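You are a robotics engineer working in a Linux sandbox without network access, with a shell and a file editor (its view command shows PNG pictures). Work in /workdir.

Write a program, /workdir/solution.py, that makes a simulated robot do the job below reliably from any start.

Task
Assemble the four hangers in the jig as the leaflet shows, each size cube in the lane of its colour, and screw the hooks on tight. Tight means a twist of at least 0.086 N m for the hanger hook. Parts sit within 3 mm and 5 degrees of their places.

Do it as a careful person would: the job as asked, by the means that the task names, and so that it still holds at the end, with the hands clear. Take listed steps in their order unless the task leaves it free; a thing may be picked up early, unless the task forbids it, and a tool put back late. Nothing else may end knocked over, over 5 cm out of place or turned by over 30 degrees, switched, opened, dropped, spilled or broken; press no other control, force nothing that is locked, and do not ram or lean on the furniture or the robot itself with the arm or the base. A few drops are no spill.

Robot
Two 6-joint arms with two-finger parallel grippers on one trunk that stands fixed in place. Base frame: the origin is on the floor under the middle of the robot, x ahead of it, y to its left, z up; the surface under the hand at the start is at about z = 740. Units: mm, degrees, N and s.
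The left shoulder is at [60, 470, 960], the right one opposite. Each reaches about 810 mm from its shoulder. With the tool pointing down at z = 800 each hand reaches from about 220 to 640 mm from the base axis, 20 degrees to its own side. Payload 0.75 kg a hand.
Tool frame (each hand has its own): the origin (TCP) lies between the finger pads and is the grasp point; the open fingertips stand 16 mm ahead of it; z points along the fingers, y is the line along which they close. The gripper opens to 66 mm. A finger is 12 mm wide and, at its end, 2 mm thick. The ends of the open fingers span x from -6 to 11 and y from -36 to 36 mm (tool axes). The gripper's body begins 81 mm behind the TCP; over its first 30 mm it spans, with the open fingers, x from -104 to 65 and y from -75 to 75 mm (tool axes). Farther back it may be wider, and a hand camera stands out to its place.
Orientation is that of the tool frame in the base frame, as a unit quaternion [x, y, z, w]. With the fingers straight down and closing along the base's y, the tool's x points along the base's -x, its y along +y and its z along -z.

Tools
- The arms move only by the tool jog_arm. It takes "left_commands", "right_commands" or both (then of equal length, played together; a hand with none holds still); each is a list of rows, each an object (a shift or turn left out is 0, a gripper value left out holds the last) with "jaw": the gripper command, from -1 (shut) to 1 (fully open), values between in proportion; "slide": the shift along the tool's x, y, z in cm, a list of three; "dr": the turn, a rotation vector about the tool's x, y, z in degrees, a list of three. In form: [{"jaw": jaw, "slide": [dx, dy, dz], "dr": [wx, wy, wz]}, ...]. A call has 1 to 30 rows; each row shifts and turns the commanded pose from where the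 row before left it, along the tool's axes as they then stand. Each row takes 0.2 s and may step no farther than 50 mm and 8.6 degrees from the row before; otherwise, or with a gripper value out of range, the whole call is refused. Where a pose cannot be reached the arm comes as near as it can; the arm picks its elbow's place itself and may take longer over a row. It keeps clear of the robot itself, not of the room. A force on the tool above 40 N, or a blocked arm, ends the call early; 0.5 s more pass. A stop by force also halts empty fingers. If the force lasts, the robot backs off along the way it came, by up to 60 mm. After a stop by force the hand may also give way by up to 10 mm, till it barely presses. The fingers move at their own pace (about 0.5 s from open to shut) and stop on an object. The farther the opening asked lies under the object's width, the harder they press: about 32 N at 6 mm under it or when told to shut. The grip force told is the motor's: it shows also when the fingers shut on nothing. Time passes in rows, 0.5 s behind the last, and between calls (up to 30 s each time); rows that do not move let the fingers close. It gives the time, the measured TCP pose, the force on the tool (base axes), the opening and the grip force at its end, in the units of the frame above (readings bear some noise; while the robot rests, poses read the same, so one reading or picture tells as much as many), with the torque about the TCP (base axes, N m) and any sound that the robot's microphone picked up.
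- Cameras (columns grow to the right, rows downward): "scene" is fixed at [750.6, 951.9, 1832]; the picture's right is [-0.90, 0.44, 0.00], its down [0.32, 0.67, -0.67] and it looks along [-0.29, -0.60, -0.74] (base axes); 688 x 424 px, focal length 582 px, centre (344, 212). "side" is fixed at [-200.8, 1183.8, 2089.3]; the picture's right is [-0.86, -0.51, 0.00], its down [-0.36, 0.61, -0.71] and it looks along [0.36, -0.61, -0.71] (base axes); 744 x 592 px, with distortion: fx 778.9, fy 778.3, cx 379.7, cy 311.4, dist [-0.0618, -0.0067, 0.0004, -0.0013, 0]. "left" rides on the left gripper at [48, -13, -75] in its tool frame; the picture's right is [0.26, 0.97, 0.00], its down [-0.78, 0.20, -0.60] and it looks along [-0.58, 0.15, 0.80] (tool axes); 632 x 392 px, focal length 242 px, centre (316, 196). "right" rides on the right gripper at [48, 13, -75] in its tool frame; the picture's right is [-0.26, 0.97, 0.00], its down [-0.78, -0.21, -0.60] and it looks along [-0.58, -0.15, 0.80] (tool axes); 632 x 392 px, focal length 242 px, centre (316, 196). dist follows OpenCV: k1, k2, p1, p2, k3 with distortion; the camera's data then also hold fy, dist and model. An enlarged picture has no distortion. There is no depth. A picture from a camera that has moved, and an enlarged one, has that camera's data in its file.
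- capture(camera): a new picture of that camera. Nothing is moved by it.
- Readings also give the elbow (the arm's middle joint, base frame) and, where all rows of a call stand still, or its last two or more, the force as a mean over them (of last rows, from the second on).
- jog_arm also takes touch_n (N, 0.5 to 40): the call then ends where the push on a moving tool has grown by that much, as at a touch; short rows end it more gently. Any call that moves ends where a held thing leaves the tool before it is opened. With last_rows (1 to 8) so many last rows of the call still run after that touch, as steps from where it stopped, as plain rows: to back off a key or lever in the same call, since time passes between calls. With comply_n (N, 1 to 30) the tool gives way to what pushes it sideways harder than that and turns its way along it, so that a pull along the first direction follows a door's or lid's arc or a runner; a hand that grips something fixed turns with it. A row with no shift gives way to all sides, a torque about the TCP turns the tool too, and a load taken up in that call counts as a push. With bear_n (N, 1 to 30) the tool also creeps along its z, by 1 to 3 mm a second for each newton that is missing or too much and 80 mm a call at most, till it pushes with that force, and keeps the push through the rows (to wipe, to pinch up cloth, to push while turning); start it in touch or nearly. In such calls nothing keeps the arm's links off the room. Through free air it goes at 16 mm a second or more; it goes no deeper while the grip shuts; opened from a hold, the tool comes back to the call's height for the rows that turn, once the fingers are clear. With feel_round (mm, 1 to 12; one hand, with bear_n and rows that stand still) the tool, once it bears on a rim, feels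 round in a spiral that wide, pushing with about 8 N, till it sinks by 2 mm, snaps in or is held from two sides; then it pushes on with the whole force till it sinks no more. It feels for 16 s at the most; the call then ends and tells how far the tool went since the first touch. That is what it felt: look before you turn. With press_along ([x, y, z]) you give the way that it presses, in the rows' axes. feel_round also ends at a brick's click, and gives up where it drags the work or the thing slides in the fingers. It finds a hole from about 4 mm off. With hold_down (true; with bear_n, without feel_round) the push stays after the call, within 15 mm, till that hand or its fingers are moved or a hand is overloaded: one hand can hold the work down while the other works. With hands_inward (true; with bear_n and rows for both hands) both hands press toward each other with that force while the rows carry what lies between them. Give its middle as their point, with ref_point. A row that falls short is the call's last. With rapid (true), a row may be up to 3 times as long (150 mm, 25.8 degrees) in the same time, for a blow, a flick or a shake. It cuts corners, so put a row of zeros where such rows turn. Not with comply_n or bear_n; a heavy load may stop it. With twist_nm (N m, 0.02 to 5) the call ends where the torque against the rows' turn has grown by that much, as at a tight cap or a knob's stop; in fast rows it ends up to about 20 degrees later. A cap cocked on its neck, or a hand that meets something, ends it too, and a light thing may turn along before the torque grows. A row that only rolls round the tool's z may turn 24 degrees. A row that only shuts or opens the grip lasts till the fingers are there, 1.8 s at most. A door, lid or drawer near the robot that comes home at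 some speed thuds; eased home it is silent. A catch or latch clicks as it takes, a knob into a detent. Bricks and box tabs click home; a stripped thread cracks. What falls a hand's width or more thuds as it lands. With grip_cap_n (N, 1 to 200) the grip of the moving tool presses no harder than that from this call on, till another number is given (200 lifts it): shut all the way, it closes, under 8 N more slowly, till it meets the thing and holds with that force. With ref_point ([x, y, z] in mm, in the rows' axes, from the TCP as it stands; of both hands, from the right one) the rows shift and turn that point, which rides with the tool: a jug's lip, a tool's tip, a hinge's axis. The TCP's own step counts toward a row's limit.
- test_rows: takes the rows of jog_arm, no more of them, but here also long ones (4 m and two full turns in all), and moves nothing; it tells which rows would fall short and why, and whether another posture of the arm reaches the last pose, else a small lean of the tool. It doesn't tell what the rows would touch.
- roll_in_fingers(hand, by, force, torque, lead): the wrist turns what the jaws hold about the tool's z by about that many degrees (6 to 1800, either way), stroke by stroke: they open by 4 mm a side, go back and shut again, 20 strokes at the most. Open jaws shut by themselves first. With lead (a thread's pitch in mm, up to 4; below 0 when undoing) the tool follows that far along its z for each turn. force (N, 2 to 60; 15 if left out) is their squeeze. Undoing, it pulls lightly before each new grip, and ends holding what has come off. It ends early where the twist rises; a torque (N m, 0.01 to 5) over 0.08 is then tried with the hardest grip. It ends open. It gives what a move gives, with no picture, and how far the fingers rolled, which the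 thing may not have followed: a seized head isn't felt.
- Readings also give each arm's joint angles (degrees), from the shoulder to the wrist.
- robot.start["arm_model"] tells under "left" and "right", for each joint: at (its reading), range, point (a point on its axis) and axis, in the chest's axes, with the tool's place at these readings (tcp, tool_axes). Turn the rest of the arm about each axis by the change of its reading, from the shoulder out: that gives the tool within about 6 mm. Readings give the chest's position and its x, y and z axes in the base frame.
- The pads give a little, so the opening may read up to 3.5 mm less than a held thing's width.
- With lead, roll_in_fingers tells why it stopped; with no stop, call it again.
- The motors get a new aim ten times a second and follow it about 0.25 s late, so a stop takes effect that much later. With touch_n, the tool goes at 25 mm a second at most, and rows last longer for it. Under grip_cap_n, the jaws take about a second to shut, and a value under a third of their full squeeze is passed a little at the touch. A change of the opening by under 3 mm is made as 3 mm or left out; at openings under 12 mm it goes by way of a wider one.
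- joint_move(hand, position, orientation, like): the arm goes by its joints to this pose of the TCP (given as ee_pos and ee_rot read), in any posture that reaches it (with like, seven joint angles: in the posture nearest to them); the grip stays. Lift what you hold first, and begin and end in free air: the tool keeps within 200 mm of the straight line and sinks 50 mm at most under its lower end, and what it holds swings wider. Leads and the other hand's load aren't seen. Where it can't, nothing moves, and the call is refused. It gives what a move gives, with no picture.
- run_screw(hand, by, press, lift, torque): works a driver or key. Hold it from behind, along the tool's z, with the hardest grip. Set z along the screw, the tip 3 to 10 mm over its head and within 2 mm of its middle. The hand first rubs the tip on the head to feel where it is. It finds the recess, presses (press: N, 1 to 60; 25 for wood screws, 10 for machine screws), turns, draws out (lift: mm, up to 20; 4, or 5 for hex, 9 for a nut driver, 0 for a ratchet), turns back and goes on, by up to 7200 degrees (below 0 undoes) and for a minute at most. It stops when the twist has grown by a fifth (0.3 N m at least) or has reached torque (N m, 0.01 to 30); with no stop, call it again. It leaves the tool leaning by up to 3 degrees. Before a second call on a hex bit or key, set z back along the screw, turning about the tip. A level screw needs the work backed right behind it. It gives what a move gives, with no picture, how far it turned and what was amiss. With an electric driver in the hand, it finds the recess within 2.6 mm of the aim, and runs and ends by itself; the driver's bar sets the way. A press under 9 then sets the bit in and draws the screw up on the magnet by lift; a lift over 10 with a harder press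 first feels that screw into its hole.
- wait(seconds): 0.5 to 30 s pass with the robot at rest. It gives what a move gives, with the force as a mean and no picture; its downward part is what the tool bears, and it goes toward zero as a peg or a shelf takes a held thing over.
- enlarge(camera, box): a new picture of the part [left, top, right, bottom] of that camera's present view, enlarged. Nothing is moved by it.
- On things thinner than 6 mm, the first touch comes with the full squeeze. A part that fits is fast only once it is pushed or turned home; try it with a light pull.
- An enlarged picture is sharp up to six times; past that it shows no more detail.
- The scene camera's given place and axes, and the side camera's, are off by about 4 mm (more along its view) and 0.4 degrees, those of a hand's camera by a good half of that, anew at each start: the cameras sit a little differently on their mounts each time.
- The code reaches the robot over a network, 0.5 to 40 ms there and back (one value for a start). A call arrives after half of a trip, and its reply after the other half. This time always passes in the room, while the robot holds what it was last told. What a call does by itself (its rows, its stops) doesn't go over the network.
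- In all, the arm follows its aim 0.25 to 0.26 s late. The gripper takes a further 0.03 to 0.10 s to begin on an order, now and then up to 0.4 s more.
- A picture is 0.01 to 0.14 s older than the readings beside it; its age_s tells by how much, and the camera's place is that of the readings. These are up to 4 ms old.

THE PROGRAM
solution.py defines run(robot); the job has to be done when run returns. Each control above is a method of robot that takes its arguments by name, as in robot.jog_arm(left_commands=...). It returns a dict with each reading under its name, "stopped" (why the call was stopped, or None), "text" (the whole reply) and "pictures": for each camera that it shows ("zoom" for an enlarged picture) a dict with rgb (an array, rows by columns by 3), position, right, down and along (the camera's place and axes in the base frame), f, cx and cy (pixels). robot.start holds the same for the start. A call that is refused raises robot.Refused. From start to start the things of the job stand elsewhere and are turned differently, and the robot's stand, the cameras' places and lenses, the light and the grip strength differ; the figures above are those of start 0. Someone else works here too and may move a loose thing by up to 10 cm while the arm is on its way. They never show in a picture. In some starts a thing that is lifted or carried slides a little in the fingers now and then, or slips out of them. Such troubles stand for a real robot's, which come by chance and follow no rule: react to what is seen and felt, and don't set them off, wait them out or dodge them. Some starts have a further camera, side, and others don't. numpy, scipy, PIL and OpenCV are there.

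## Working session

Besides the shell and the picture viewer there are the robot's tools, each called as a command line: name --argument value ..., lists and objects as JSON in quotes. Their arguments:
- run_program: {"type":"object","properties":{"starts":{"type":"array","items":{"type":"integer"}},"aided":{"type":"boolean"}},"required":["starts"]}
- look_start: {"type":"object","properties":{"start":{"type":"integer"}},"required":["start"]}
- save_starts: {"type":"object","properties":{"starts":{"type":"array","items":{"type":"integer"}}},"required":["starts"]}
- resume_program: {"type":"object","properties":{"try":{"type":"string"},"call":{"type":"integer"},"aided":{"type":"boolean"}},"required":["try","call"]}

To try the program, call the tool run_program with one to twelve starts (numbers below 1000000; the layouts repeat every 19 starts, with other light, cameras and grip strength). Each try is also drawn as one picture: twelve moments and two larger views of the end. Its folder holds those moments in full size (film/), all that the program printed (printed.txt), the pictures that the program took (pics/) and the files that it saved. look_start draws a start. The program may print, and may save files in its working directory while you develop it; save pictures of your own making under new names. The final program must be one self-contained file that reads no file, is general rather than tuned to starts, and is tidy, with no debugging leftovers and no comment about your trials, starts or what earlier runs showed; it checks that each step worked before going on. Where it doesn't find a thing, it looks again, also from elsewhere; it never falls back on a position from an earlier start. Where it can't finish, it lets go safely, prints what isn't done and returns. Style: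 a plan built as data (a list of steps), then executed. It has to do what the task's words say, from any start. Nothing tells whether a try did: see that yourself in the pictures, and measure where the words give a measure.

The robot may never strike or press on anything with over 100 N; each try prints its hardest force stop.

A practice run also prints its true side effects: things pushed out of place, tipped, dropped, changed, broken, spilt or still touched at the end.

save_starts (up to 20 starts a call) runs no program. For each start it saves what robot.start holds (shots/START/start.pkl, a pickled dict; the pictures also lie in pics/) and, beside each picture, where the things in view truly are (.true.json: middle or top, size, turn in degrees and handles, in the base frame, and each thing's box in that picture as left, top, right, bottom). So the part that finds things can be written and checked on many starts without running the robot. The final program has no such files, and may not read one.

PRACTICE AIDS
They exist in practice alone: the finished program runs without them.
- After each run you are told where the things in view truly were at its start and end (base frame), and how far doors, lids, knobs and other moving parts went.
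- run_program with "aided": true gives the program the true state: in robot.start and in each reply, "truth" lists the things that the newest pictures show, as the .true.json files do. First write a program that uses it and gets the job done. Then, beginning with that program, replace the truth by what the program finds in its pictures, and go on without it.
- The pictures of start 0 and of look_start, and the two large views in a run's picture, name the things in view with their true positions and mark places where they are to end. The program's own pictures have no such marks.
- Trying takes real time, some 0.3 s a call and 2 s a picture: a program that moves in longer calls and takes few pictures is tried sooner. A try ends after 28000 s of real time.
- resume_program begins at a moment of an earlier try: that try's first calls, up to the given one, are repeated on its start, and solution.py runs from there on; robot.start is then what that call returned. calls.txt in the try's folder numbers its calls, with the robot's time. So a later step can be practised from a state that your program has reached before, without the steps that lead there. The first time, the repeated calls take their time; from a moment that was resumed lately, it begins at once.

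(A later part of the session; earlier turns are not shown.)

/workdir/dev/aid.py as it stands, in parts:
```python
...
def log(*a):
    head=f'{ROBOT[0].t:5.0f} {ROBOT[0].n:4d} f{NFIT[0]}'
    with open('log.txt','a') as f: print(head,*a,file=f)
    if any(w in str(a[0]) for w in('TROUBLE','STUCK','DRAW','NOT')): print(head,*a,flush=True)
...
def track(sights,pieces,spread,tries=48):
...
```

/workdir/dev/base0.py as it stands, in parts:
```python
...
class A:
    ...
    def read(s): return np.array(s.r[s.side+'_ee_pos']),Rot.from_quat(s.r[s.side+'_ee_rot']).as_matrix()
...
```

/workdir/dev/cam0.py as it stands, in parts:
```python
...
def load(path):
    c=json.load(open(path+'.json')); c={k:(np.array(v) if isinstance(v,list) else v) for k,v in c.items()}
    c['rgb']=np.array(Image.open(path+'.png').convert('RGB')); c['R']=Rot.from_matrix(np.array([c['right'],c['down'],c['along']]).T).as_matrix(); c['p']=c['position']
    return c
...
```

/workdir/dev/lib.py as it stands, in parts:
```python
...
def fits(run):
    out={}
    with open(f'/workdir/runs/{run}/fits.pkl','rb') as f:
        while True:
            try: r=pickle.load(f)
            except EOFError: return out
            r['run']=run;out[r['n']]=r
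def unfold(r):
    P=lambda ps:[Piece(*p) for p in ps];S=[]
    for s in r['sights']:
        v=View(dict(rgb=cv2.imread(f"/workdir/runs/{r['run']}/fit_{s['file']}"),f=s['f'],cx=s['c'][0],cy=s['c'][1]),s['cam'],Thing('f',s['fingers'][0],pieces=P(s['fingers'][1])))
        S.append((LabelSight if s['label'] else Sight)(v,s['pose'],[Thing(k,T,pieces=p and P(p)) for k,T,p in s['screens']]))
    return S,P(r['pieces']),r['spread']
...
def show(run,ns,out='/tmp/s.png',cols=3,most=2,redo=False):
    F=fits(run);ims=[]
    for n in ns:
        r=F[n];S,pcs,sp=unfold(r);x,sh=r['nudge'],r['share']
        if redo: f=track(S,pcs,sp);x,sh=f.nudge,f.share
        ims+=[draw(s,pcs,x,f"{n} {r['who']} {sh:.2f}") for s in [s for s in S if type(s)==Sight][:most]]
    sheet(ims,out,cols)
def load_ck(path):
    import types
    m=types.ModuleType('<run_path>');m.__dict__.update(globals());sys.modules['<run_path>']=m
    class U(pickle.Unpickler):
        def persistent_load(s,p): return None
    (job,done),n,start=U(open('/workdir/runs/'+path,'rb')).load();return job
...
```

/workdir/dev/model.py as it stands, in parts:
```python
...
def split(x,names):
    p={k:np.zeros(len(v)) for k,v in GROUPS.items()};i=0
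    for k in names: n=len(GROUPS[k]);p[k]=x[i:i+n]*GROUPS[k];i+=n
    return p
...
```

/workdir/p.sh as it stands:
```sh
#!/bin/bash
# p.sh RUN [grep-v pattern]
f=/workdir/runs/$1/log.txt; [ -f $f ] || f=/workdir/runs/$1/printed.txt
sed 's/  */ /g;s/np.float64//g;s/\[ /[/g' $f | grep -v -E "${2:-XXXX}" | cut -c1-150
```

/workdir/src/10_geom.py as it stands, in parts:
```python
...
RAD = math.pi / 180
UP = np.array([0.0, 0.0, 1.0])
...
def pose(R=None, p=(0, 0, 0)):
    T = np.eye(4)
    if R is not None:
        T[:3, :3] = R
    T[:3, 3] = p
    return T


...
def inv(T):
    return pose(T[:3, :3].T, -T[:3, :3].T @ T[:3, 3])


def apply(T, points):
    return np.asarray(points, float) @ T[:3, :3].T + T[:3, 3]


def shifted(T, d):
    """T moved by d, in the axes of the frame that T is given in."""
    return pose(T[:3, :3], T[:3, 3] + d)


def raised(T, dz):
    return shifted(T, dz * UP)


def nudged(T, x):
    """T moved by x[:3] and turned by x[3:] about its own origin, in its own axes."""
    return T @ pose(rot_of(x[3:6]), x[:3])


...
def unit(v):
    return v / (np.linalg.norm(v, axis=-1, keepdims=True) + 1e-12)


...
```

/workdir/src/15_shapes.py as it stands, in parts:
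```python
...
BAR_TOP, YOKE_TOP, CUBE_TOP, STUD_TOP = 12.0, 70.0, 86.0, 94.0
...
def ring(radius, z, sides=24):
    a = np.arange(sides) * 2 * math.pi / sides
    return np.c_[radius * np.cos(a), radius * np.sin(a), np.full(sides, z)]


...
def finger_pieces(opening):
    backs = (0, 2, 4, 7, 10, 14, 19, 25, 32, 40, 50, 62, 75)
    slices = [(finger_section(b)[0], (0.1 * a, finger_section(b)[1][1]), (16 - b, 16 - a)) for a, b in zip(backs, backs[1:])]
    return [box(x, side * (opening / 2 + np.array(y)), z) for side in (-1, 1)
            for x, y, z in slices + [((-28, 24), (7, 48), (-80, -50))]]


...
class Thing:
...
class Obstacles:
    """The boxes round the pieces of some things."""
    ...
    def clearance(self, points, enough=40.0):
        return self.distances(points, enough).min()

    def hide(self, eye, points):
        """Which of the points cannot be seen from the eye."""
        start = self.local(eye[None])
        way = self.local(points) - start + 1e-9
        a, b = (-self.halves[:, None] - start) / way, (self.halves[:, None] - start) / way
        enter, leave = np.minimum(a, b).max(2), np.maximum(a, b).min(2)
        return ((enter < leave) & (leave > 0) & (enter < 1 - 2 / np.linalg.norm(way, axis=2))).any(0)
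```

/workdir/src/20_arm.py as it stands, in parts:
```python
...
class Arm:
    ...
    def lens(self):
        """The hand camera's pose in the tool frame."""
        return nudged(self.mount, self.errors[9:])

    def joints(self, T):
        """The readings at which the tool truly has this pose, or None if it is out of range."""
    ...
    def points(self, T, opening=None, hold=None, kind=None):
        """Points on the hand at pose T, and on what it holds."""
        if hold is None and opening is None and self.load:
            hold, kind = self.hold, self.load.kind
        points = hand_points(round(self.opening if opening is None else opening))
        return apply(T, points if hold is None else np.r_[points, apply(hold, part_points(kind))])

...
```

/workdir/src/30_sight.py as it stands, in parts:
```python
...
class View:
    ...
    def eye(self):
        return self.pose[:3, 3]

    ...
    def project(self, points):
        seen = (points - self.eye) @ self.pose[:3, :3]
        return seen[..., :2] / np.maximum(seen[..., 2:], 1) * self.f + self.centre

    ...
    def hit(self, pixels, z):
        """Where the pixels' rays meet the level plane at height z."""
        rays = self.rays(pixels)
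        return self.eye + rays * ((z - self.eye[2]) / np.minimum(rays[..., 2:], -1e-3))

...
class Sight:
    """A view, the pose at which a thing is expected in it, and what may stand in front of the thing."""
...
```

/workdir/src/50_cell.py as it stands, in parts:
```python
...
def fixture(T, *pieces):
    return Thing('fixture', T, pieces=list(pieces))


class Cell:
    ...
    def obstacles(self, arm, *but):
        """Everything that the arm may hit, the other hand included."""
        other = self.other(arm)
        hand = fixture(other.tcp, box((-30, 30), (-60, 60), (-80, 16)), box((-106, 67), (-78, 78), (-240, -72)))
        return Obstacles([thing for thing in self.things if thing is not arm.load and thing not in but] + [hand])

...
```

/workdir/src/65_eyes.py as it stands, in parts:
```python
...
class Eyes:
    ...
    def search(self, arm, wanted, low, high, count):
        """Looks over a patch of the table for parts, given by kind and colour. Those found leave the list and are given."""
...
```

```bash
cd /workdir; ./p.sh 032_start6 'spot|tighten|stroke' | awk '$1>100 && $1<186' | cut -c1-110; ./p.sh 032_start9 'spot|tighten|stroke' | awk '$1>100 && $1<196' | cut -c1-110 | grep -v "down"
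```

```text
 107 64 f60 bench [570.94 327.97 0. ] -0.42615284506070067 missing []
 107 64 f60 jig costs [inf 4. inf 3. inf 2.86 inf 2.97 inf]
 118 72 f60 jig grip 29.8
 122 73 f60 jig drag [6.7 2.6 -1.9] [-0.16 0.1 0.55] ((10.697489427357688), (0.05264814997109417))
 131 79 f63 jig [493.24 21.52 766.19] -10.7651338333399 0.75
 131 79 f63 bar blue: left from [598.06 327.84 752.23] to [596.39 1.9 766.19] tilt 45 45 cost 1.98
 141 84 f64 measure bar [3.28 0.34 -1.72] [0.22 -0.41 -0.4 ] 0.74 398
 143 87 f65 measure bar [0.51 -0.4 -0.07] [0.15 0.01 -0.11] 0.71 411
 147 92 f69 hold bar [-0.49 0.42 0.13] [0.66 -1. -0.55] 0.73 0.73 431 3.3 
 153 95 f73 hold bar [-0.29 -1.5 0.9 ] [0.02 -0.02 -0.95] 0.69 0.68 454 3.7 
 153 96 f74 lane [0. 0. 0.] [0. 0. 0.] 0.0 0
 154 99 f78 hold bar [-0.38 -1.55 0.89] [-0.05 0. -0.96] 0.71 0.71 455 3.7 
 157 101 f78 peck [0. 0.] [0.18 1.05 -5.13] [-2.1 2.8 2.8]
 158 102 f78 down 6.9 [4.13 -1.36 14.15] [2.1 -1.8 5.2]
 160 103 f78 down 2.1 [5.4 -2.33 13.21] [-0.7 1.1 7.4]
 161 104 f78 down 1.2 [6.06 -2.65 13.13] [0.7 0. 7.7]
 161 106 f82 hold bar [0.68 -4.31 -3.2 ] [-2.97 -1.86 -3.68] 0.46 0.66 367 3.4 SLID
 161 106 f82 STUCK bar [-5.44 -1.2 8.96] [-2.13 -0.29 -2.51]
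 163 109 f87 hold bar [2.73 -7.21 0.09] [-6.27 -4.23 1.06] 0.51 0.69 394 3.5 SLID
 168 114 f87 down 13.6 [3.09 -1.02 18.76] [0.9 0.5 -0.3]
 170 115 f87 down 6.8 [5.71 0.15 15.62] [-3. 2.9 2.2]
 171 116 f87 down 3.6 [6.33 -0.41 15.7 ] [-1.6 2.1 3.2]
 172 117 f87 down 3.7 [6.24 -0.51 15.59] [-1.4 1.8 4.4]
 172 119 f92 hold bar [8.02 -12.67 1.98] [-10.6 -8.36 0.79] 0.33 0.69 344 3.4 SLID
 172 119 f92 STUCK bar [-0.82 -6.27 16.34] [-3.41 -3.62 0.8 ]
 174 122 f97 hold bar [8.34 -13.57 4. ] [-12.93 -9.79 2.24] 0.3 0.52 350 3.7 SLID
 179 127 f97 down 16.6 [2.18 -0.73 23.74] [-1.2 0.2 -0.9]
 181 128 f97 down 11.7 [4.22 1.85 19.34] [-1.5 1.5 0.1]
 182 129 f97 down 7.3 [6.04 1.11 18.98] [-3.5 2.2 3.9]
 183 130 f97 down 7.0 [5.89 1.16 18.69] [-1.3 0.6 4.8]
 183 132 f102 hold bar [12.78 -18.3 3.05] [-17.17 -13.58 3.46] 0.32 0.66 300 3.4 SLID
 183 132 f102 STUCK bar [-1.69 -6.7 15.88] [-3.04 -3.72 0.56]
 185 135 f107 hold bar [11.34 -20.07 2.9 ] [-18.84 -12.47 4.49] 0.28 0.62 305 3.7 SLID
 116 67 f61 bench [464.78 187.22 0. ] 0.64226581896329 missing []
 116 67 f61 jig costs [0.09 1.51 1.69 1.82 2.44 2.15 inf 2.39 inf]
 116 67 f61 bar red: left from [547.8 188.27 752.32] to [519.37 -85.31 766.2 ] tilt 45 45 cost 2.01
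 125 72 f62 measure bar [-2.4 0.55 0.34] [-0.36 0.09 -0.07] 0.68 413
 128 75 f63 measure bar [-0.21 -0.34 0.46] [0.06 0.02 -0.1 ] 0.67 420
 133 82 f67 hold bar [0.28 -0.94 -0.09] [-0.64 0.32 -1.45] 0.68 0.68 385 3.5 
 138 85 f71 hold bar [0.81 -1.96 0.54] [-0.73 0.22 -1.54] 0.66 0.67 388 3.5 
 138 86 f72 lane [1.08 -0.95 -0.3 ] [-0.04 -0.06 0.06] 0.83 20
 139 89 f76 hold bar [0.95 -1.88 0.49] [-0.76 -0.05 -1.54] 0.67 0.67 387 3.5 
 142 91 f76 peck [0. 0.] [-0.73 1.42 -8.17] [-1. 1. 0.4]
 148 98 f77 measure bar [0.65 -0.12 0.14] [0.36 -0.25 0.01] 0.66 427
 148 98 f77 bar yellow: left from [437.36 187.12 752.49] to [449.92 -94.1 766.2 ] tilt 37 38 cost 1.78
 153 102 f78 measure bar [-1.48 -0.48 0.24] [-0.16 0.25 -0.08] 0.69 459
 156 105 f79 measure bar [-0.41 0.85 1.31] [-0.13 -0.01 -0.07] 0.72 455
 160 112 f83 hold bar [0.1 0.2 0. ] [0.56 0.39 0.06] 0.71 0.71 400 3.9 
 166 115 f87 hold bar [1.04 -3.21 -1.36] [-1.18 -0.03 0.48] 0.67 0.68 400 3.9 
 166 116 f88 lane [0.56 -0. -0.72] [-0. -0.08 0.31] 0.72 127
 168 119 f93 hold bar [0.88 -3.37 -2.29] [-0.23 0.51 0.37] 0.66 0.69 409 3.9 SLID
 170 121 f93 peck [0. 0.] [0.02 -1.78 -2.79] [-1.8 1.1 1.2]
 173 124 f93 peck [0. 0.5] [-0.63 0.64 -6.32] [-2.4 3.8 0.9]
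 177 129 f98 hold bar [1.19 0.42 -2.02] [3.17 0.39 0.31] 0.63 0.66 417 3.9 SLID
 177 129 f98 STUCK bar [-1.63 8.49 15. ] [4.73 -0.04 0.5 ]
 179 132 f102 hold bar [0.8 -0.25 0.01] [0.44 -0.1 1.08] 0.66 0.67 430 3.9 
 186 140 f106 hold bar [2.34 2.26 -3.67] [3.9 -0.73 -0.1 ] 0.64 0.67 390 3.9 SLID
 186 140 f106 STUCK bar [-1.34 -0.15 10.89] [4.26 -1.28 0. ]
 187 143 f111 hold bar [0.11 1.31 -3.1 ] [4.4 1.39 0.67] 0.67 0.7 422 3.9 SLID
 193 149 f116 hold bar [0.15 6.55 -2.63] [9.66 1.6 1.9 ] 0.57 0.65 428 3.9 SLID
 193 149 f116 STUCK bar [-2.41 9.67 13.74] [6.46 0.18 0.22]
 195 152 f121 hold bar [-0.67 6.01 -2.07] [8.68 1.97 2.79] 0.58 0.66 436 3.9 SLID
 195 152 f121 TROUBLE bar_yellow the left arm does not reach
```

```bash
cd /workdir; python3 - <<'EOF'
import pickle,numpy as np,glob,json,cv2
for s in range(19):
    d=pickle.load(open(f'shots/{s}/start.pkl','rb'));p=d['pictures']
    print(s,np.round(p['scene']['position']).astype(int),round(p['scene']['f']),np.round(p['side']['position']).astype(int) if 'side' in p else '',end=' | ')
ims=[]
for run in('032_start6','032_start9'):
    for f in sorted(glob.glob(f'runs/{run}/pics/*zoom*.json')):
        if 'true' in f: continue
        c=json.load(open(f))
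        if c['position'][2]>1400: ims.append(cv2.imread(f[:-4]+'png'))
print(len(ims))
cv2.imwrite('/tmp/s.png',np.vstack([np.hstack([ims[0],ims[1]]),np.hstack([ims[4],ims[5]])]))
EOF
```

```text
0 [ 751  952 1832] 582 [-201 1184 2089] | 1 [ 184  666 1699] 480 [-246 -474 1699] | 2 [ 729  692 1522] 480 [ 101 -531 1693] | 3 [ 206  878 1457] 528 [1000  959 1722] | 4 [ 833  454 1695] 523 [  72  828 1965] | 5 [ 788  608 1439] 473 [  73 -563 1660] | 6 [  29  632 1564] 526 [ 630  709 1564] | 7 [1029   57 1572] 574 [ -99 -575 1665] | 8 [  11  522 1762] 485 [ 955 -240 1762] | 9 [-144  442 1528] 534 [ 902  374 1528] | 10 [  57  957 1785] 582 [ 754  735 1465] | 11 [ 856  310 1719] 521 [ -20 -559 1616] | 12 [1137  119 1446] 543 [ 144  184 1825] | 13 [ 847  683 1463] 523 [ 103 -570 1691] | 14 [  -3  882 1155] 564 [  66  522 1734] | 15 [ 209  890 1128] 563 [ 116  522 1664] | 16 [ 927  451 1527] 516 [  85  628 1527] | 17 [1126   43 1512] 552 [ 190 -161 1850] | 18 [ 771  739 1518] 494 [  89 -540 1612] | 9
```

View /tmp/s.png

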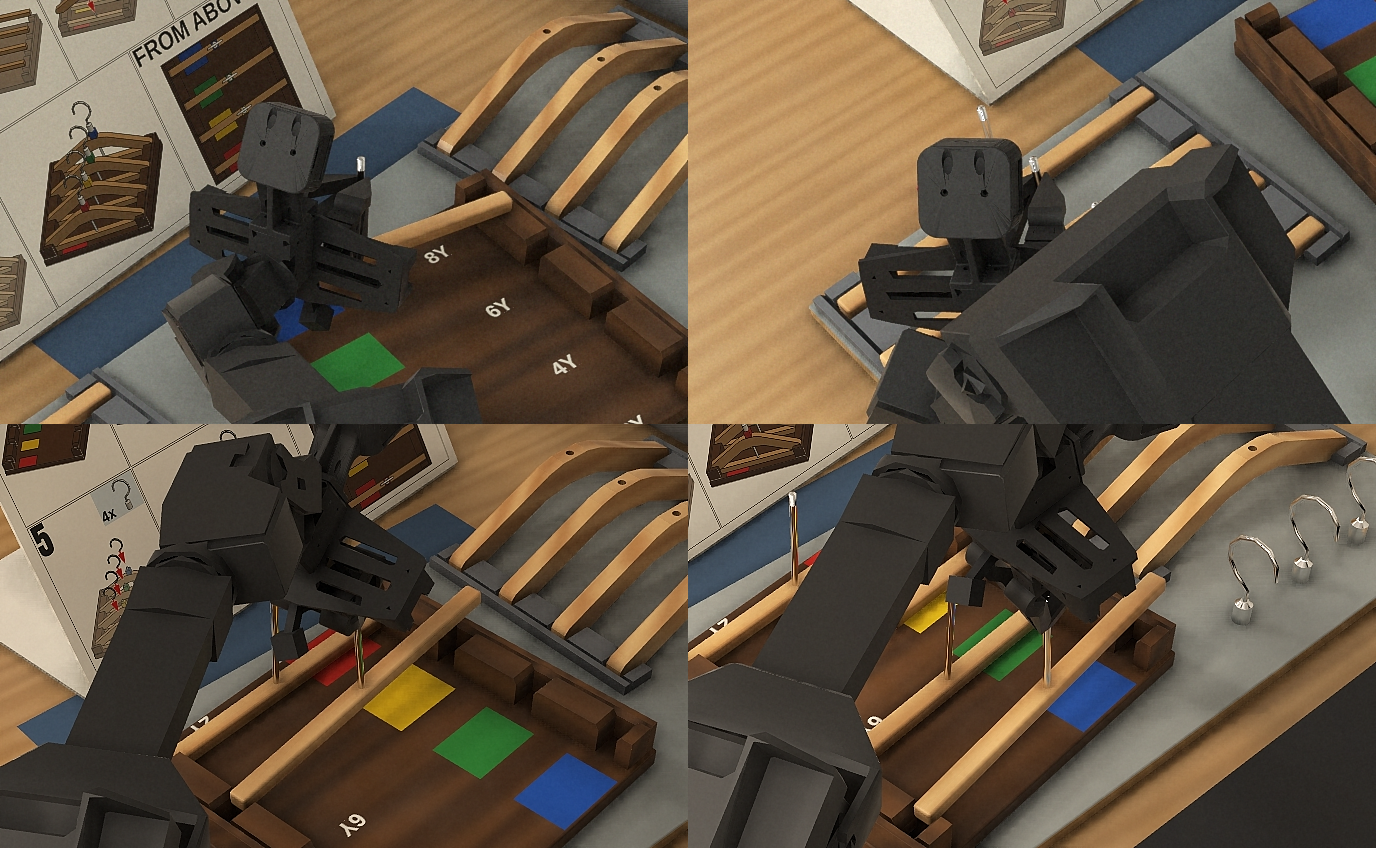

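```bash
cd /workdir; cp -r src old/v2_src; cat > /tmp/a.py <<'EOF'
exec(open('/workdir/dev/lib.py').read())
job=load_ck('032_start2/ck_hook_red_t0.pkl');arm=job.cell.right;bar=job.hangers['red']['bar']
tip=raised(bar.pose,STUD_TOP);above=raised(arm.tcp,17)
print(arm.q/RAD, arm.limits.T/RAD)
ahead = unit((tip[:3, 3] - (above @ arm.lens)[:3, 3]) * (1, 1, 0))
carried = Obstacles([fixture(np.eye(4), *finger_pieces(arm.opening + 1.5)), Thing(arm.load.kind, arm.hold)])
marks = apply(tip, np.r_[ring(5, 1, 8), ring(5, -8, 8)]);room=job.cell.obstacles(arm)
for rise in(2,16):
  for forward in range(42,-60,-12):
    s=''
    for aside in range(-46,47,4):
        T=shifted(above, aside * np.cross(UP, ahead) + forward * ahead + rise * UP)
        s+='r' if arm.joints(T) is None else 'h' if carried.hide(arm.lens[:3, 3], apply(inv(T), marks)).any() else 'c' if room.clearance(arm.points(T))<=6 else '.'
    print(rise,f'{forward:4d}',s)
show('032_start2',[328,347,366,132],cols=2,most=1)
EOF
python3 /tmp/a.py
```

```text
[  55.99   51.93   47.4   -17.63   53.61 -146.69] [[-170.   -99.    24.  -170.    12.  -170. ]
 [ 170.    68.5  173.   170.   121.   170. ]]
2   42 rrrrrrrrrrrrrrhhh.......
2   30 rrrrrrrrrrrhhhhhh.......
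2   18 rrrrrrrrhhhhhhhhh.......
2    6 rrrrrhhh.hhhhhhhh.......
2   -6 rrrhhhhhhhhhhhhh........
2  -18 hhhhhhhhhhhhhhh.....hh..
2  -30 hhhhhhhhhhhhhhhhhhhhhhhh
2  -42 hhhhhhhhhhhhhhhhhhhhhhhh
2  -54 hhhhhhhhhh..hhhhhhhhhhhh
16   42 rrrrrrrrrrrrrrrhh.......
16   30 rrrrrrrrrrrrhhhhh.......
16   18 rrrrrrrrrhhhhhhhh.......
16    6 rrrrrr..hhhhhhhhh.......
16   -6 rrrrhhhhhhhhhhhh........
16  -18 rhhhhhhhhhhhhhh.........
16  -30 hhhhhhhhhhhhhhhhhhhhhhhh
16  -42 hhhhhhhhhhhhhhhhhhhhhhhh
16  -54 hhhhhhhhhhhhhhhhhhhhhhhh
```

View /tmp/s.png

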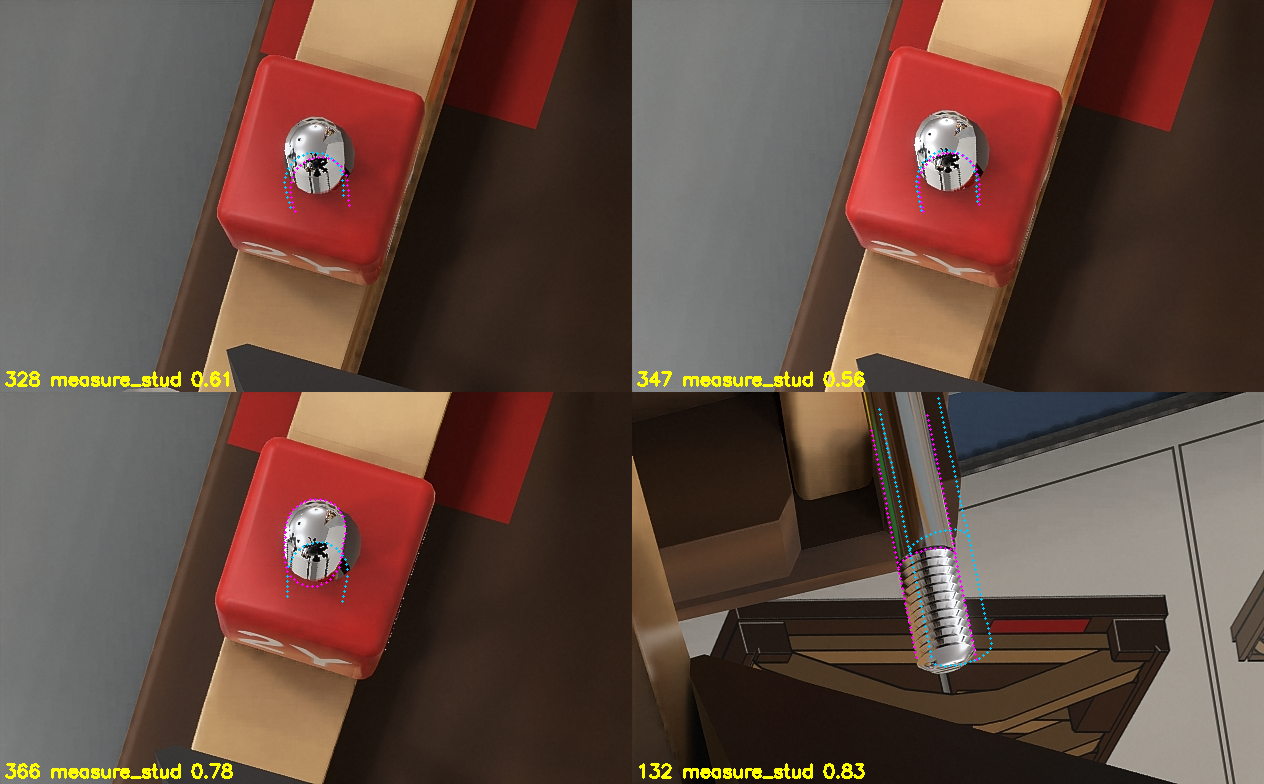

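```bash
cd /workdir; cat > dev/stats.py <<'EOF'
import sys,glob,re,collections
for run in sorted(sum((glob.glob(f'/workdir/runs/{a}*') for a in sys.argv[1:]),[])):
    try: L=open(run+'/log.txt').read().splitlines()
    except: continue
    out=[];cur=None
    for l in L:
        l=re.sub(r'\s+',' ',l)
        m=re.search(r'f\d+ (bar|yoke|cube|hook) \w+: (\w)',l)
        if m: cur=dict(k=m[1][0]+m[2],p=0,s='',x='');out.append(cur)
        elif cur is None: pass
        elif ' peck ' in l: cur['p']+=1
        elif ' stud ' in l and '[' in l: w=l.split();cur['s']+=f'({w[-3][1:]},{w[-1]})'
        elif 'STUCK' in l: cur['x']+='S'
        elif 'TROUBLE' in l: cur['x']+='D' if 'left the tool' in l else 'T'
        elif 'NOT THERE' in l: cur['x']+='N'
        elif ' turns ' in l: cur['x']+='t'+l.split()[4][:3]
    print(run.split('/')[-1],' '.join(f"{c['k']}{c['p']}{c['s']}{c['x']}" for c in out))
EOF
python3 dev/stats.py 029 032
```

```text
032_start0 bl1S bl1 bl1 bl1 yr1(.79,2) yr1(.78,2) yr1(.73,2) yr1(.78,2) cl1(.78,2) cl1(.85,2) cl1(.79,2) cl0DT cl1(.76,2) hr3(.74,2)t6.1 hr2(.71,2)t6.1 hr16(.63,2)TDT hr0(.37,2)(.34,2)T
032_start2 bl2 bl1 bl1 bl1 yr1(.83,1)SSSSSST yr1(.8,1) yr1(.81,1) yr1(.88,1) yr1(.8,2) cl0 cr1(.76,2) cl1(.76,2) cl1(.81,2) cl1(.8,2) hr16(.61,1)T hr16(.56,1)T hr2(.78,1)t6.1 hr2(.83,2)t6.1 hr2(.82,2)t6.2 hr2(.83,2)t6.2
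032_start3 bl1 bl1 bl1 bl1 yr1(.76,2) yr1(.8,2) yr1(.82,2) yr1(.75,2) cl0 cl1(.8,2) cl0 cl1(.76,2) cl1(.86,2) cl0T cl0T cl0T cl0T hr2(.82,2)t7.1 hr2(.84,2)t8.2Tt0.4 hr2(.76,2)t6.6
032_start5 bl1 bl1 bl1 bl1 yr1(.82,1) yr1(.86,1) yr1(.75,2) yr1(.75,2) cl1(.79,2)TTTT cl1(.81,2) cl0 cl1(.77,2) hr2(.65,2)t6.1 hr2(.77,2)t7.2 hr2(.74,2)t6.2
032_start6 bl1SSSSSSTSSSSSSTSSSSSSTT
032_start9 bl1 bl2SSST bl1 bl1 bl1SSST bl0DTT
```

```bash
cd /workdir; ./p.sh 032_start9 'spot|tighten|stroke' | awk '$1>334' | cut -c1-130 | head -30; awk '$1>=296 && $1<=309' runs/032_start9/moves.txt | sed 's/  */ /g' | cut -c1-150; ./p.sh 032_start2 'hold|down' | awk '$1>600 && $1<660' | cut -c1-130
```

```text
[calibrate call 48 t 95 cpu 6]
[survey call 67 t 116 cpu 8]
[jig call 67 t 116 cpu 9]
[bar_red call 98 t 148 cpu 12]
[bar_yellow_t0 call 153 t 195 cpu 18]
[bar_yellow call 193 t 236 cpu 21]
[bar_green call 223 t 276 cpu 24]
[bar_blue_t0 call 280 t 334 cpu 30]
 348 285 f207 hold bar [3.05 14.59 -0.32] [10.64 -2.19 3.71] 0.62 0.75 375 3.7 SLID
 352 288 f207 down 5.3 [-1.11 -0.45 4.57] [-0.2 0. 0.3]
 352 289 f207 down -3 [1.42 1.51 1.39] [-2.1 2.8 8.6]
 356 292 f207 bar blue: left from [381.03 183.07 752.75] to [311.03 -111.68 766.2 ] tilt 22 23 cost 1.6
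 367 297 f208 measure bar [0.65 1.27 -1.52] [-0.08 -0.29 -0.23] 0.68 489
 369 300 f209 measure bar [-0.6 3.1 3. ] [-0.06 0.13 -0.12] 0.7 538
 372 305 f213 hold bar [-0.03 1.92 -1.12] [0.66 0.35 0.21] 0.69 0.7 390 3.5 
 375 306 f213 TROUBLE bar_blue the left arm was stopped: stopped in row 7 (left hand): the held thing left the tool; the commanded
[bar_blue_t1 call 307 t 375 cpu 32]
 382 311 f213 down 5.3 [0.3 -2.04 5.67] [-0.3 -1.7 1.7]
 383 312 f213 down -3 [-0.41 -1.34 -3.04] [0.1 -0.7 1.4]
 384 313 f213 down -7.0 [-0.26 -1.59 -6.94] [0.2 -0.2 1.1]
 384 314 f213 down -10.9 [-0.4 -1.61 -10.61] [0.5 -1.2 2.9]
 384 314 f213 TROUBLE bar_blue there is nothing under the bar
[bar_blue_t2 call 315 t 384 cpu 32]
 389 320 f213 down -3 [-3.29 1.64 -4.71] [-1.8 0.9 0.7]
 390 321 f213 down -8.7 [-0.56 0.43 -8.79] [-0.2 -0.4 0.5]
 390 321 f213 TROUBLE bar_blue there is nothing under the bar
[bar_blue_t3 call 322 t 390 cpu 32]
 298 l glide n 7 dt 2.2 q [ 33.7 18.8 112.4 28.3 37.5 -78.1] miss [-0.02 0.17 0.01 -0.17 0.12 0.06] mm [-0.6 0.8 -1.5] F [1. 0.1 1.1]
 301 l glide n 2 dt 1.1 q [ 33.7 19.9 112.8 29.3 36. -79.1] miss [ 0.09 -0.04 0.01 -0.46 -0.06 0.76] mm [-0.1 0.3 -0.1] F [-0.1 -0.5 0.7]
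 302 l take n 1 dt 0.9 q [ 33.7 20. 112.8 29.3 36. -79.3] miss [ 0.08 0.02 -0.02 -0.41 -0.04 0.58] mm [-0. 0.4 -0.4] F [ 0.9 -0.2 3.1]
 303 l glide n 5 dt 1.5 q [ 33.7 16.9 111.7 27. 39.3 -76.3] miss [ 0.02 -0.01 0.02 0.06 -0.36 -0.15] mm [ 0.9 -0.5 0.1] F [-1.8 0.4 -2.5]
 306 l travel n23 dt 2.4 q [ 35. 9. 101.3 20.3 55.5 -65.1] miss [0. 0. 0. 0. 0. 0.] mm [0. 0. 0.] F [-2.8 1. -0.4]
 308 l glide n17 dt 4.0 q [ 33.7 17.7 111.7 26.7 39.5 -76.5] miss [ 0.11 -0.04 0.19 -0.22 -0.09 0.25] mm [-1.1 0.4 -0.8] F [-1.8 0. 1.9]
 309 l glide n 1 dt 0.7 q [ 33.7 17.9 111.5 26.7 39.7 -76.6] miss [ 0.1 0.14 -0.03 -0.23 0.13 0.11] mm [-0.9 0.1 -1.1] F [-1.8 1.3 0.2]
 601 473 f280 peck [0. 0.] [-0.64 1.07 -8.21] [0.7 -0.1 1.4]
 608 479 f281 measure cube [1.13 -0.88 -0.18] [-0.86 -0. 0.72] 0.88 148
 608 479 f281 DRAW IN [425.29 432.91 748.07]
 622 483 f282 measure cube [0.77 0.72 -1.19] [0.13 -0.21 -0.35] 0.68 148
 642 499 f285 spot cube yellow [464.68 458.51 748. ] 296.7994275437668 [-0. 0. 1.]
 642 499 f285 cube yellow: left from [463.02 456.75 748.01] to [479.61 -19.88 844.2 ] tilt 30 30 cost 1.69
 646 502 f286 measure cube [0.83 -1.01 -0.26] [-0.02 0.07 -0.49] 0.85 140
 648 504 f287 measure cube [0.06 0.04 1.19] [-0.06 -0.05 -0.15] 0.79 140
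```

```bash
cd /workdir; cat > /tmp/a.py <<'EOF'
exec(open('/workdir/dev/lib.py').read())
for run in ['032_start0','032_start2','032_start3','032_start5','032_start6','032_start9','029_start13']:
    F=fits(run);seen={}
    for n,r in F.items():
        if len(r['pieces'])==1 and r['spread'][5]==12:
            if r['call'] not in seen or r['share']>seen[r['call']]['share']: seen[r['call']]=r
    s=''
    for r in seen.values():
        S,pcs,sp=unfold(r)
        if r['share']<0.3: s+=f" x{r['share']:.2f}";continue
        S[0].pose=nudged(S[0].pose,r['nudge']*[1,1,1,0,0,1]);S[0].screens=[]
        v=S[0].view;best=[]
        for dz in(-12,0,12):
            T=S[0].pose.copy();T[:3,3]=v.hit(v.project(T[:3,3]),T[2,3]+dz);f=track([Sight(v,T)],pcs,(4,4,6,.3,.3,4),16);best.append((f.score,T[2,3]+f.nudge[2],f.share))
        b=max(best);s+=f" {pcs[0].paint[0]}{S[0].pose[2,3]:.0f}>{b[1]:.1f}({r['share']:.2f},{b[2]:.2f})"
    print(run,s)
EOF
python3 /tmp/a.py
```

```text
032_start0  y758>744.7(0.60,0.70) g757>754.1(0.85,0.75) r745>743.2(0.85,0.75) b758>755.4(0.76,0.77) r757>754.5(0.87,0.89)
032_start2  r748>731.1(0.62,0.70) g759>743.0(0.65,0.64) b760>759.6(0.77,0.77) y747>740.5(0.85,0.76) y747>738.1(0.58,0.67)
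032_start3  r747>741.7(0.74,0.69) y746>743.3(0.45,0.48) g745>734.9(0.64,0.67) b747>743.0(0.75,0.74) y747>743.6(0.46,0.49) y746>738.1(0.66,0.70) r748>735.5(0.72,0.57) r747>735.8(0.69,0.57) r747>735.2(0.70,0.60) r747>736.9(0.71,0.57) r747>734.0(0.69,0.58) r747>741.5(0.73,0.63)
032_start5  r745>740.4(0.83,0.87) y746>756.7(0.78,0.71) b746>741.3(0.81,0.75) g758>756.2(0.72,0.72)
032_start6  r745>741.8(0.85,0.87) g759>755.0(0.67,0.66) b747>732.6(0.75,0.65) y758>744.4(0.52,0.82) y757>751.4(0.85,0.88)
032_start9  r760>760.1(0.83,0.83) y761>749.1(0.73,0.72) g759>750.8(0.76,0.80) b761>760.9(0.72,0.72)
029_start13  r759>758.1(0.70,0.70) x0.04 x0.17 y760>760.1(0.81,0.80) g758>755.7(0.72,0.68) b747>745.9(0.73,0.74) y759>754.9(0.67,0.61)
```

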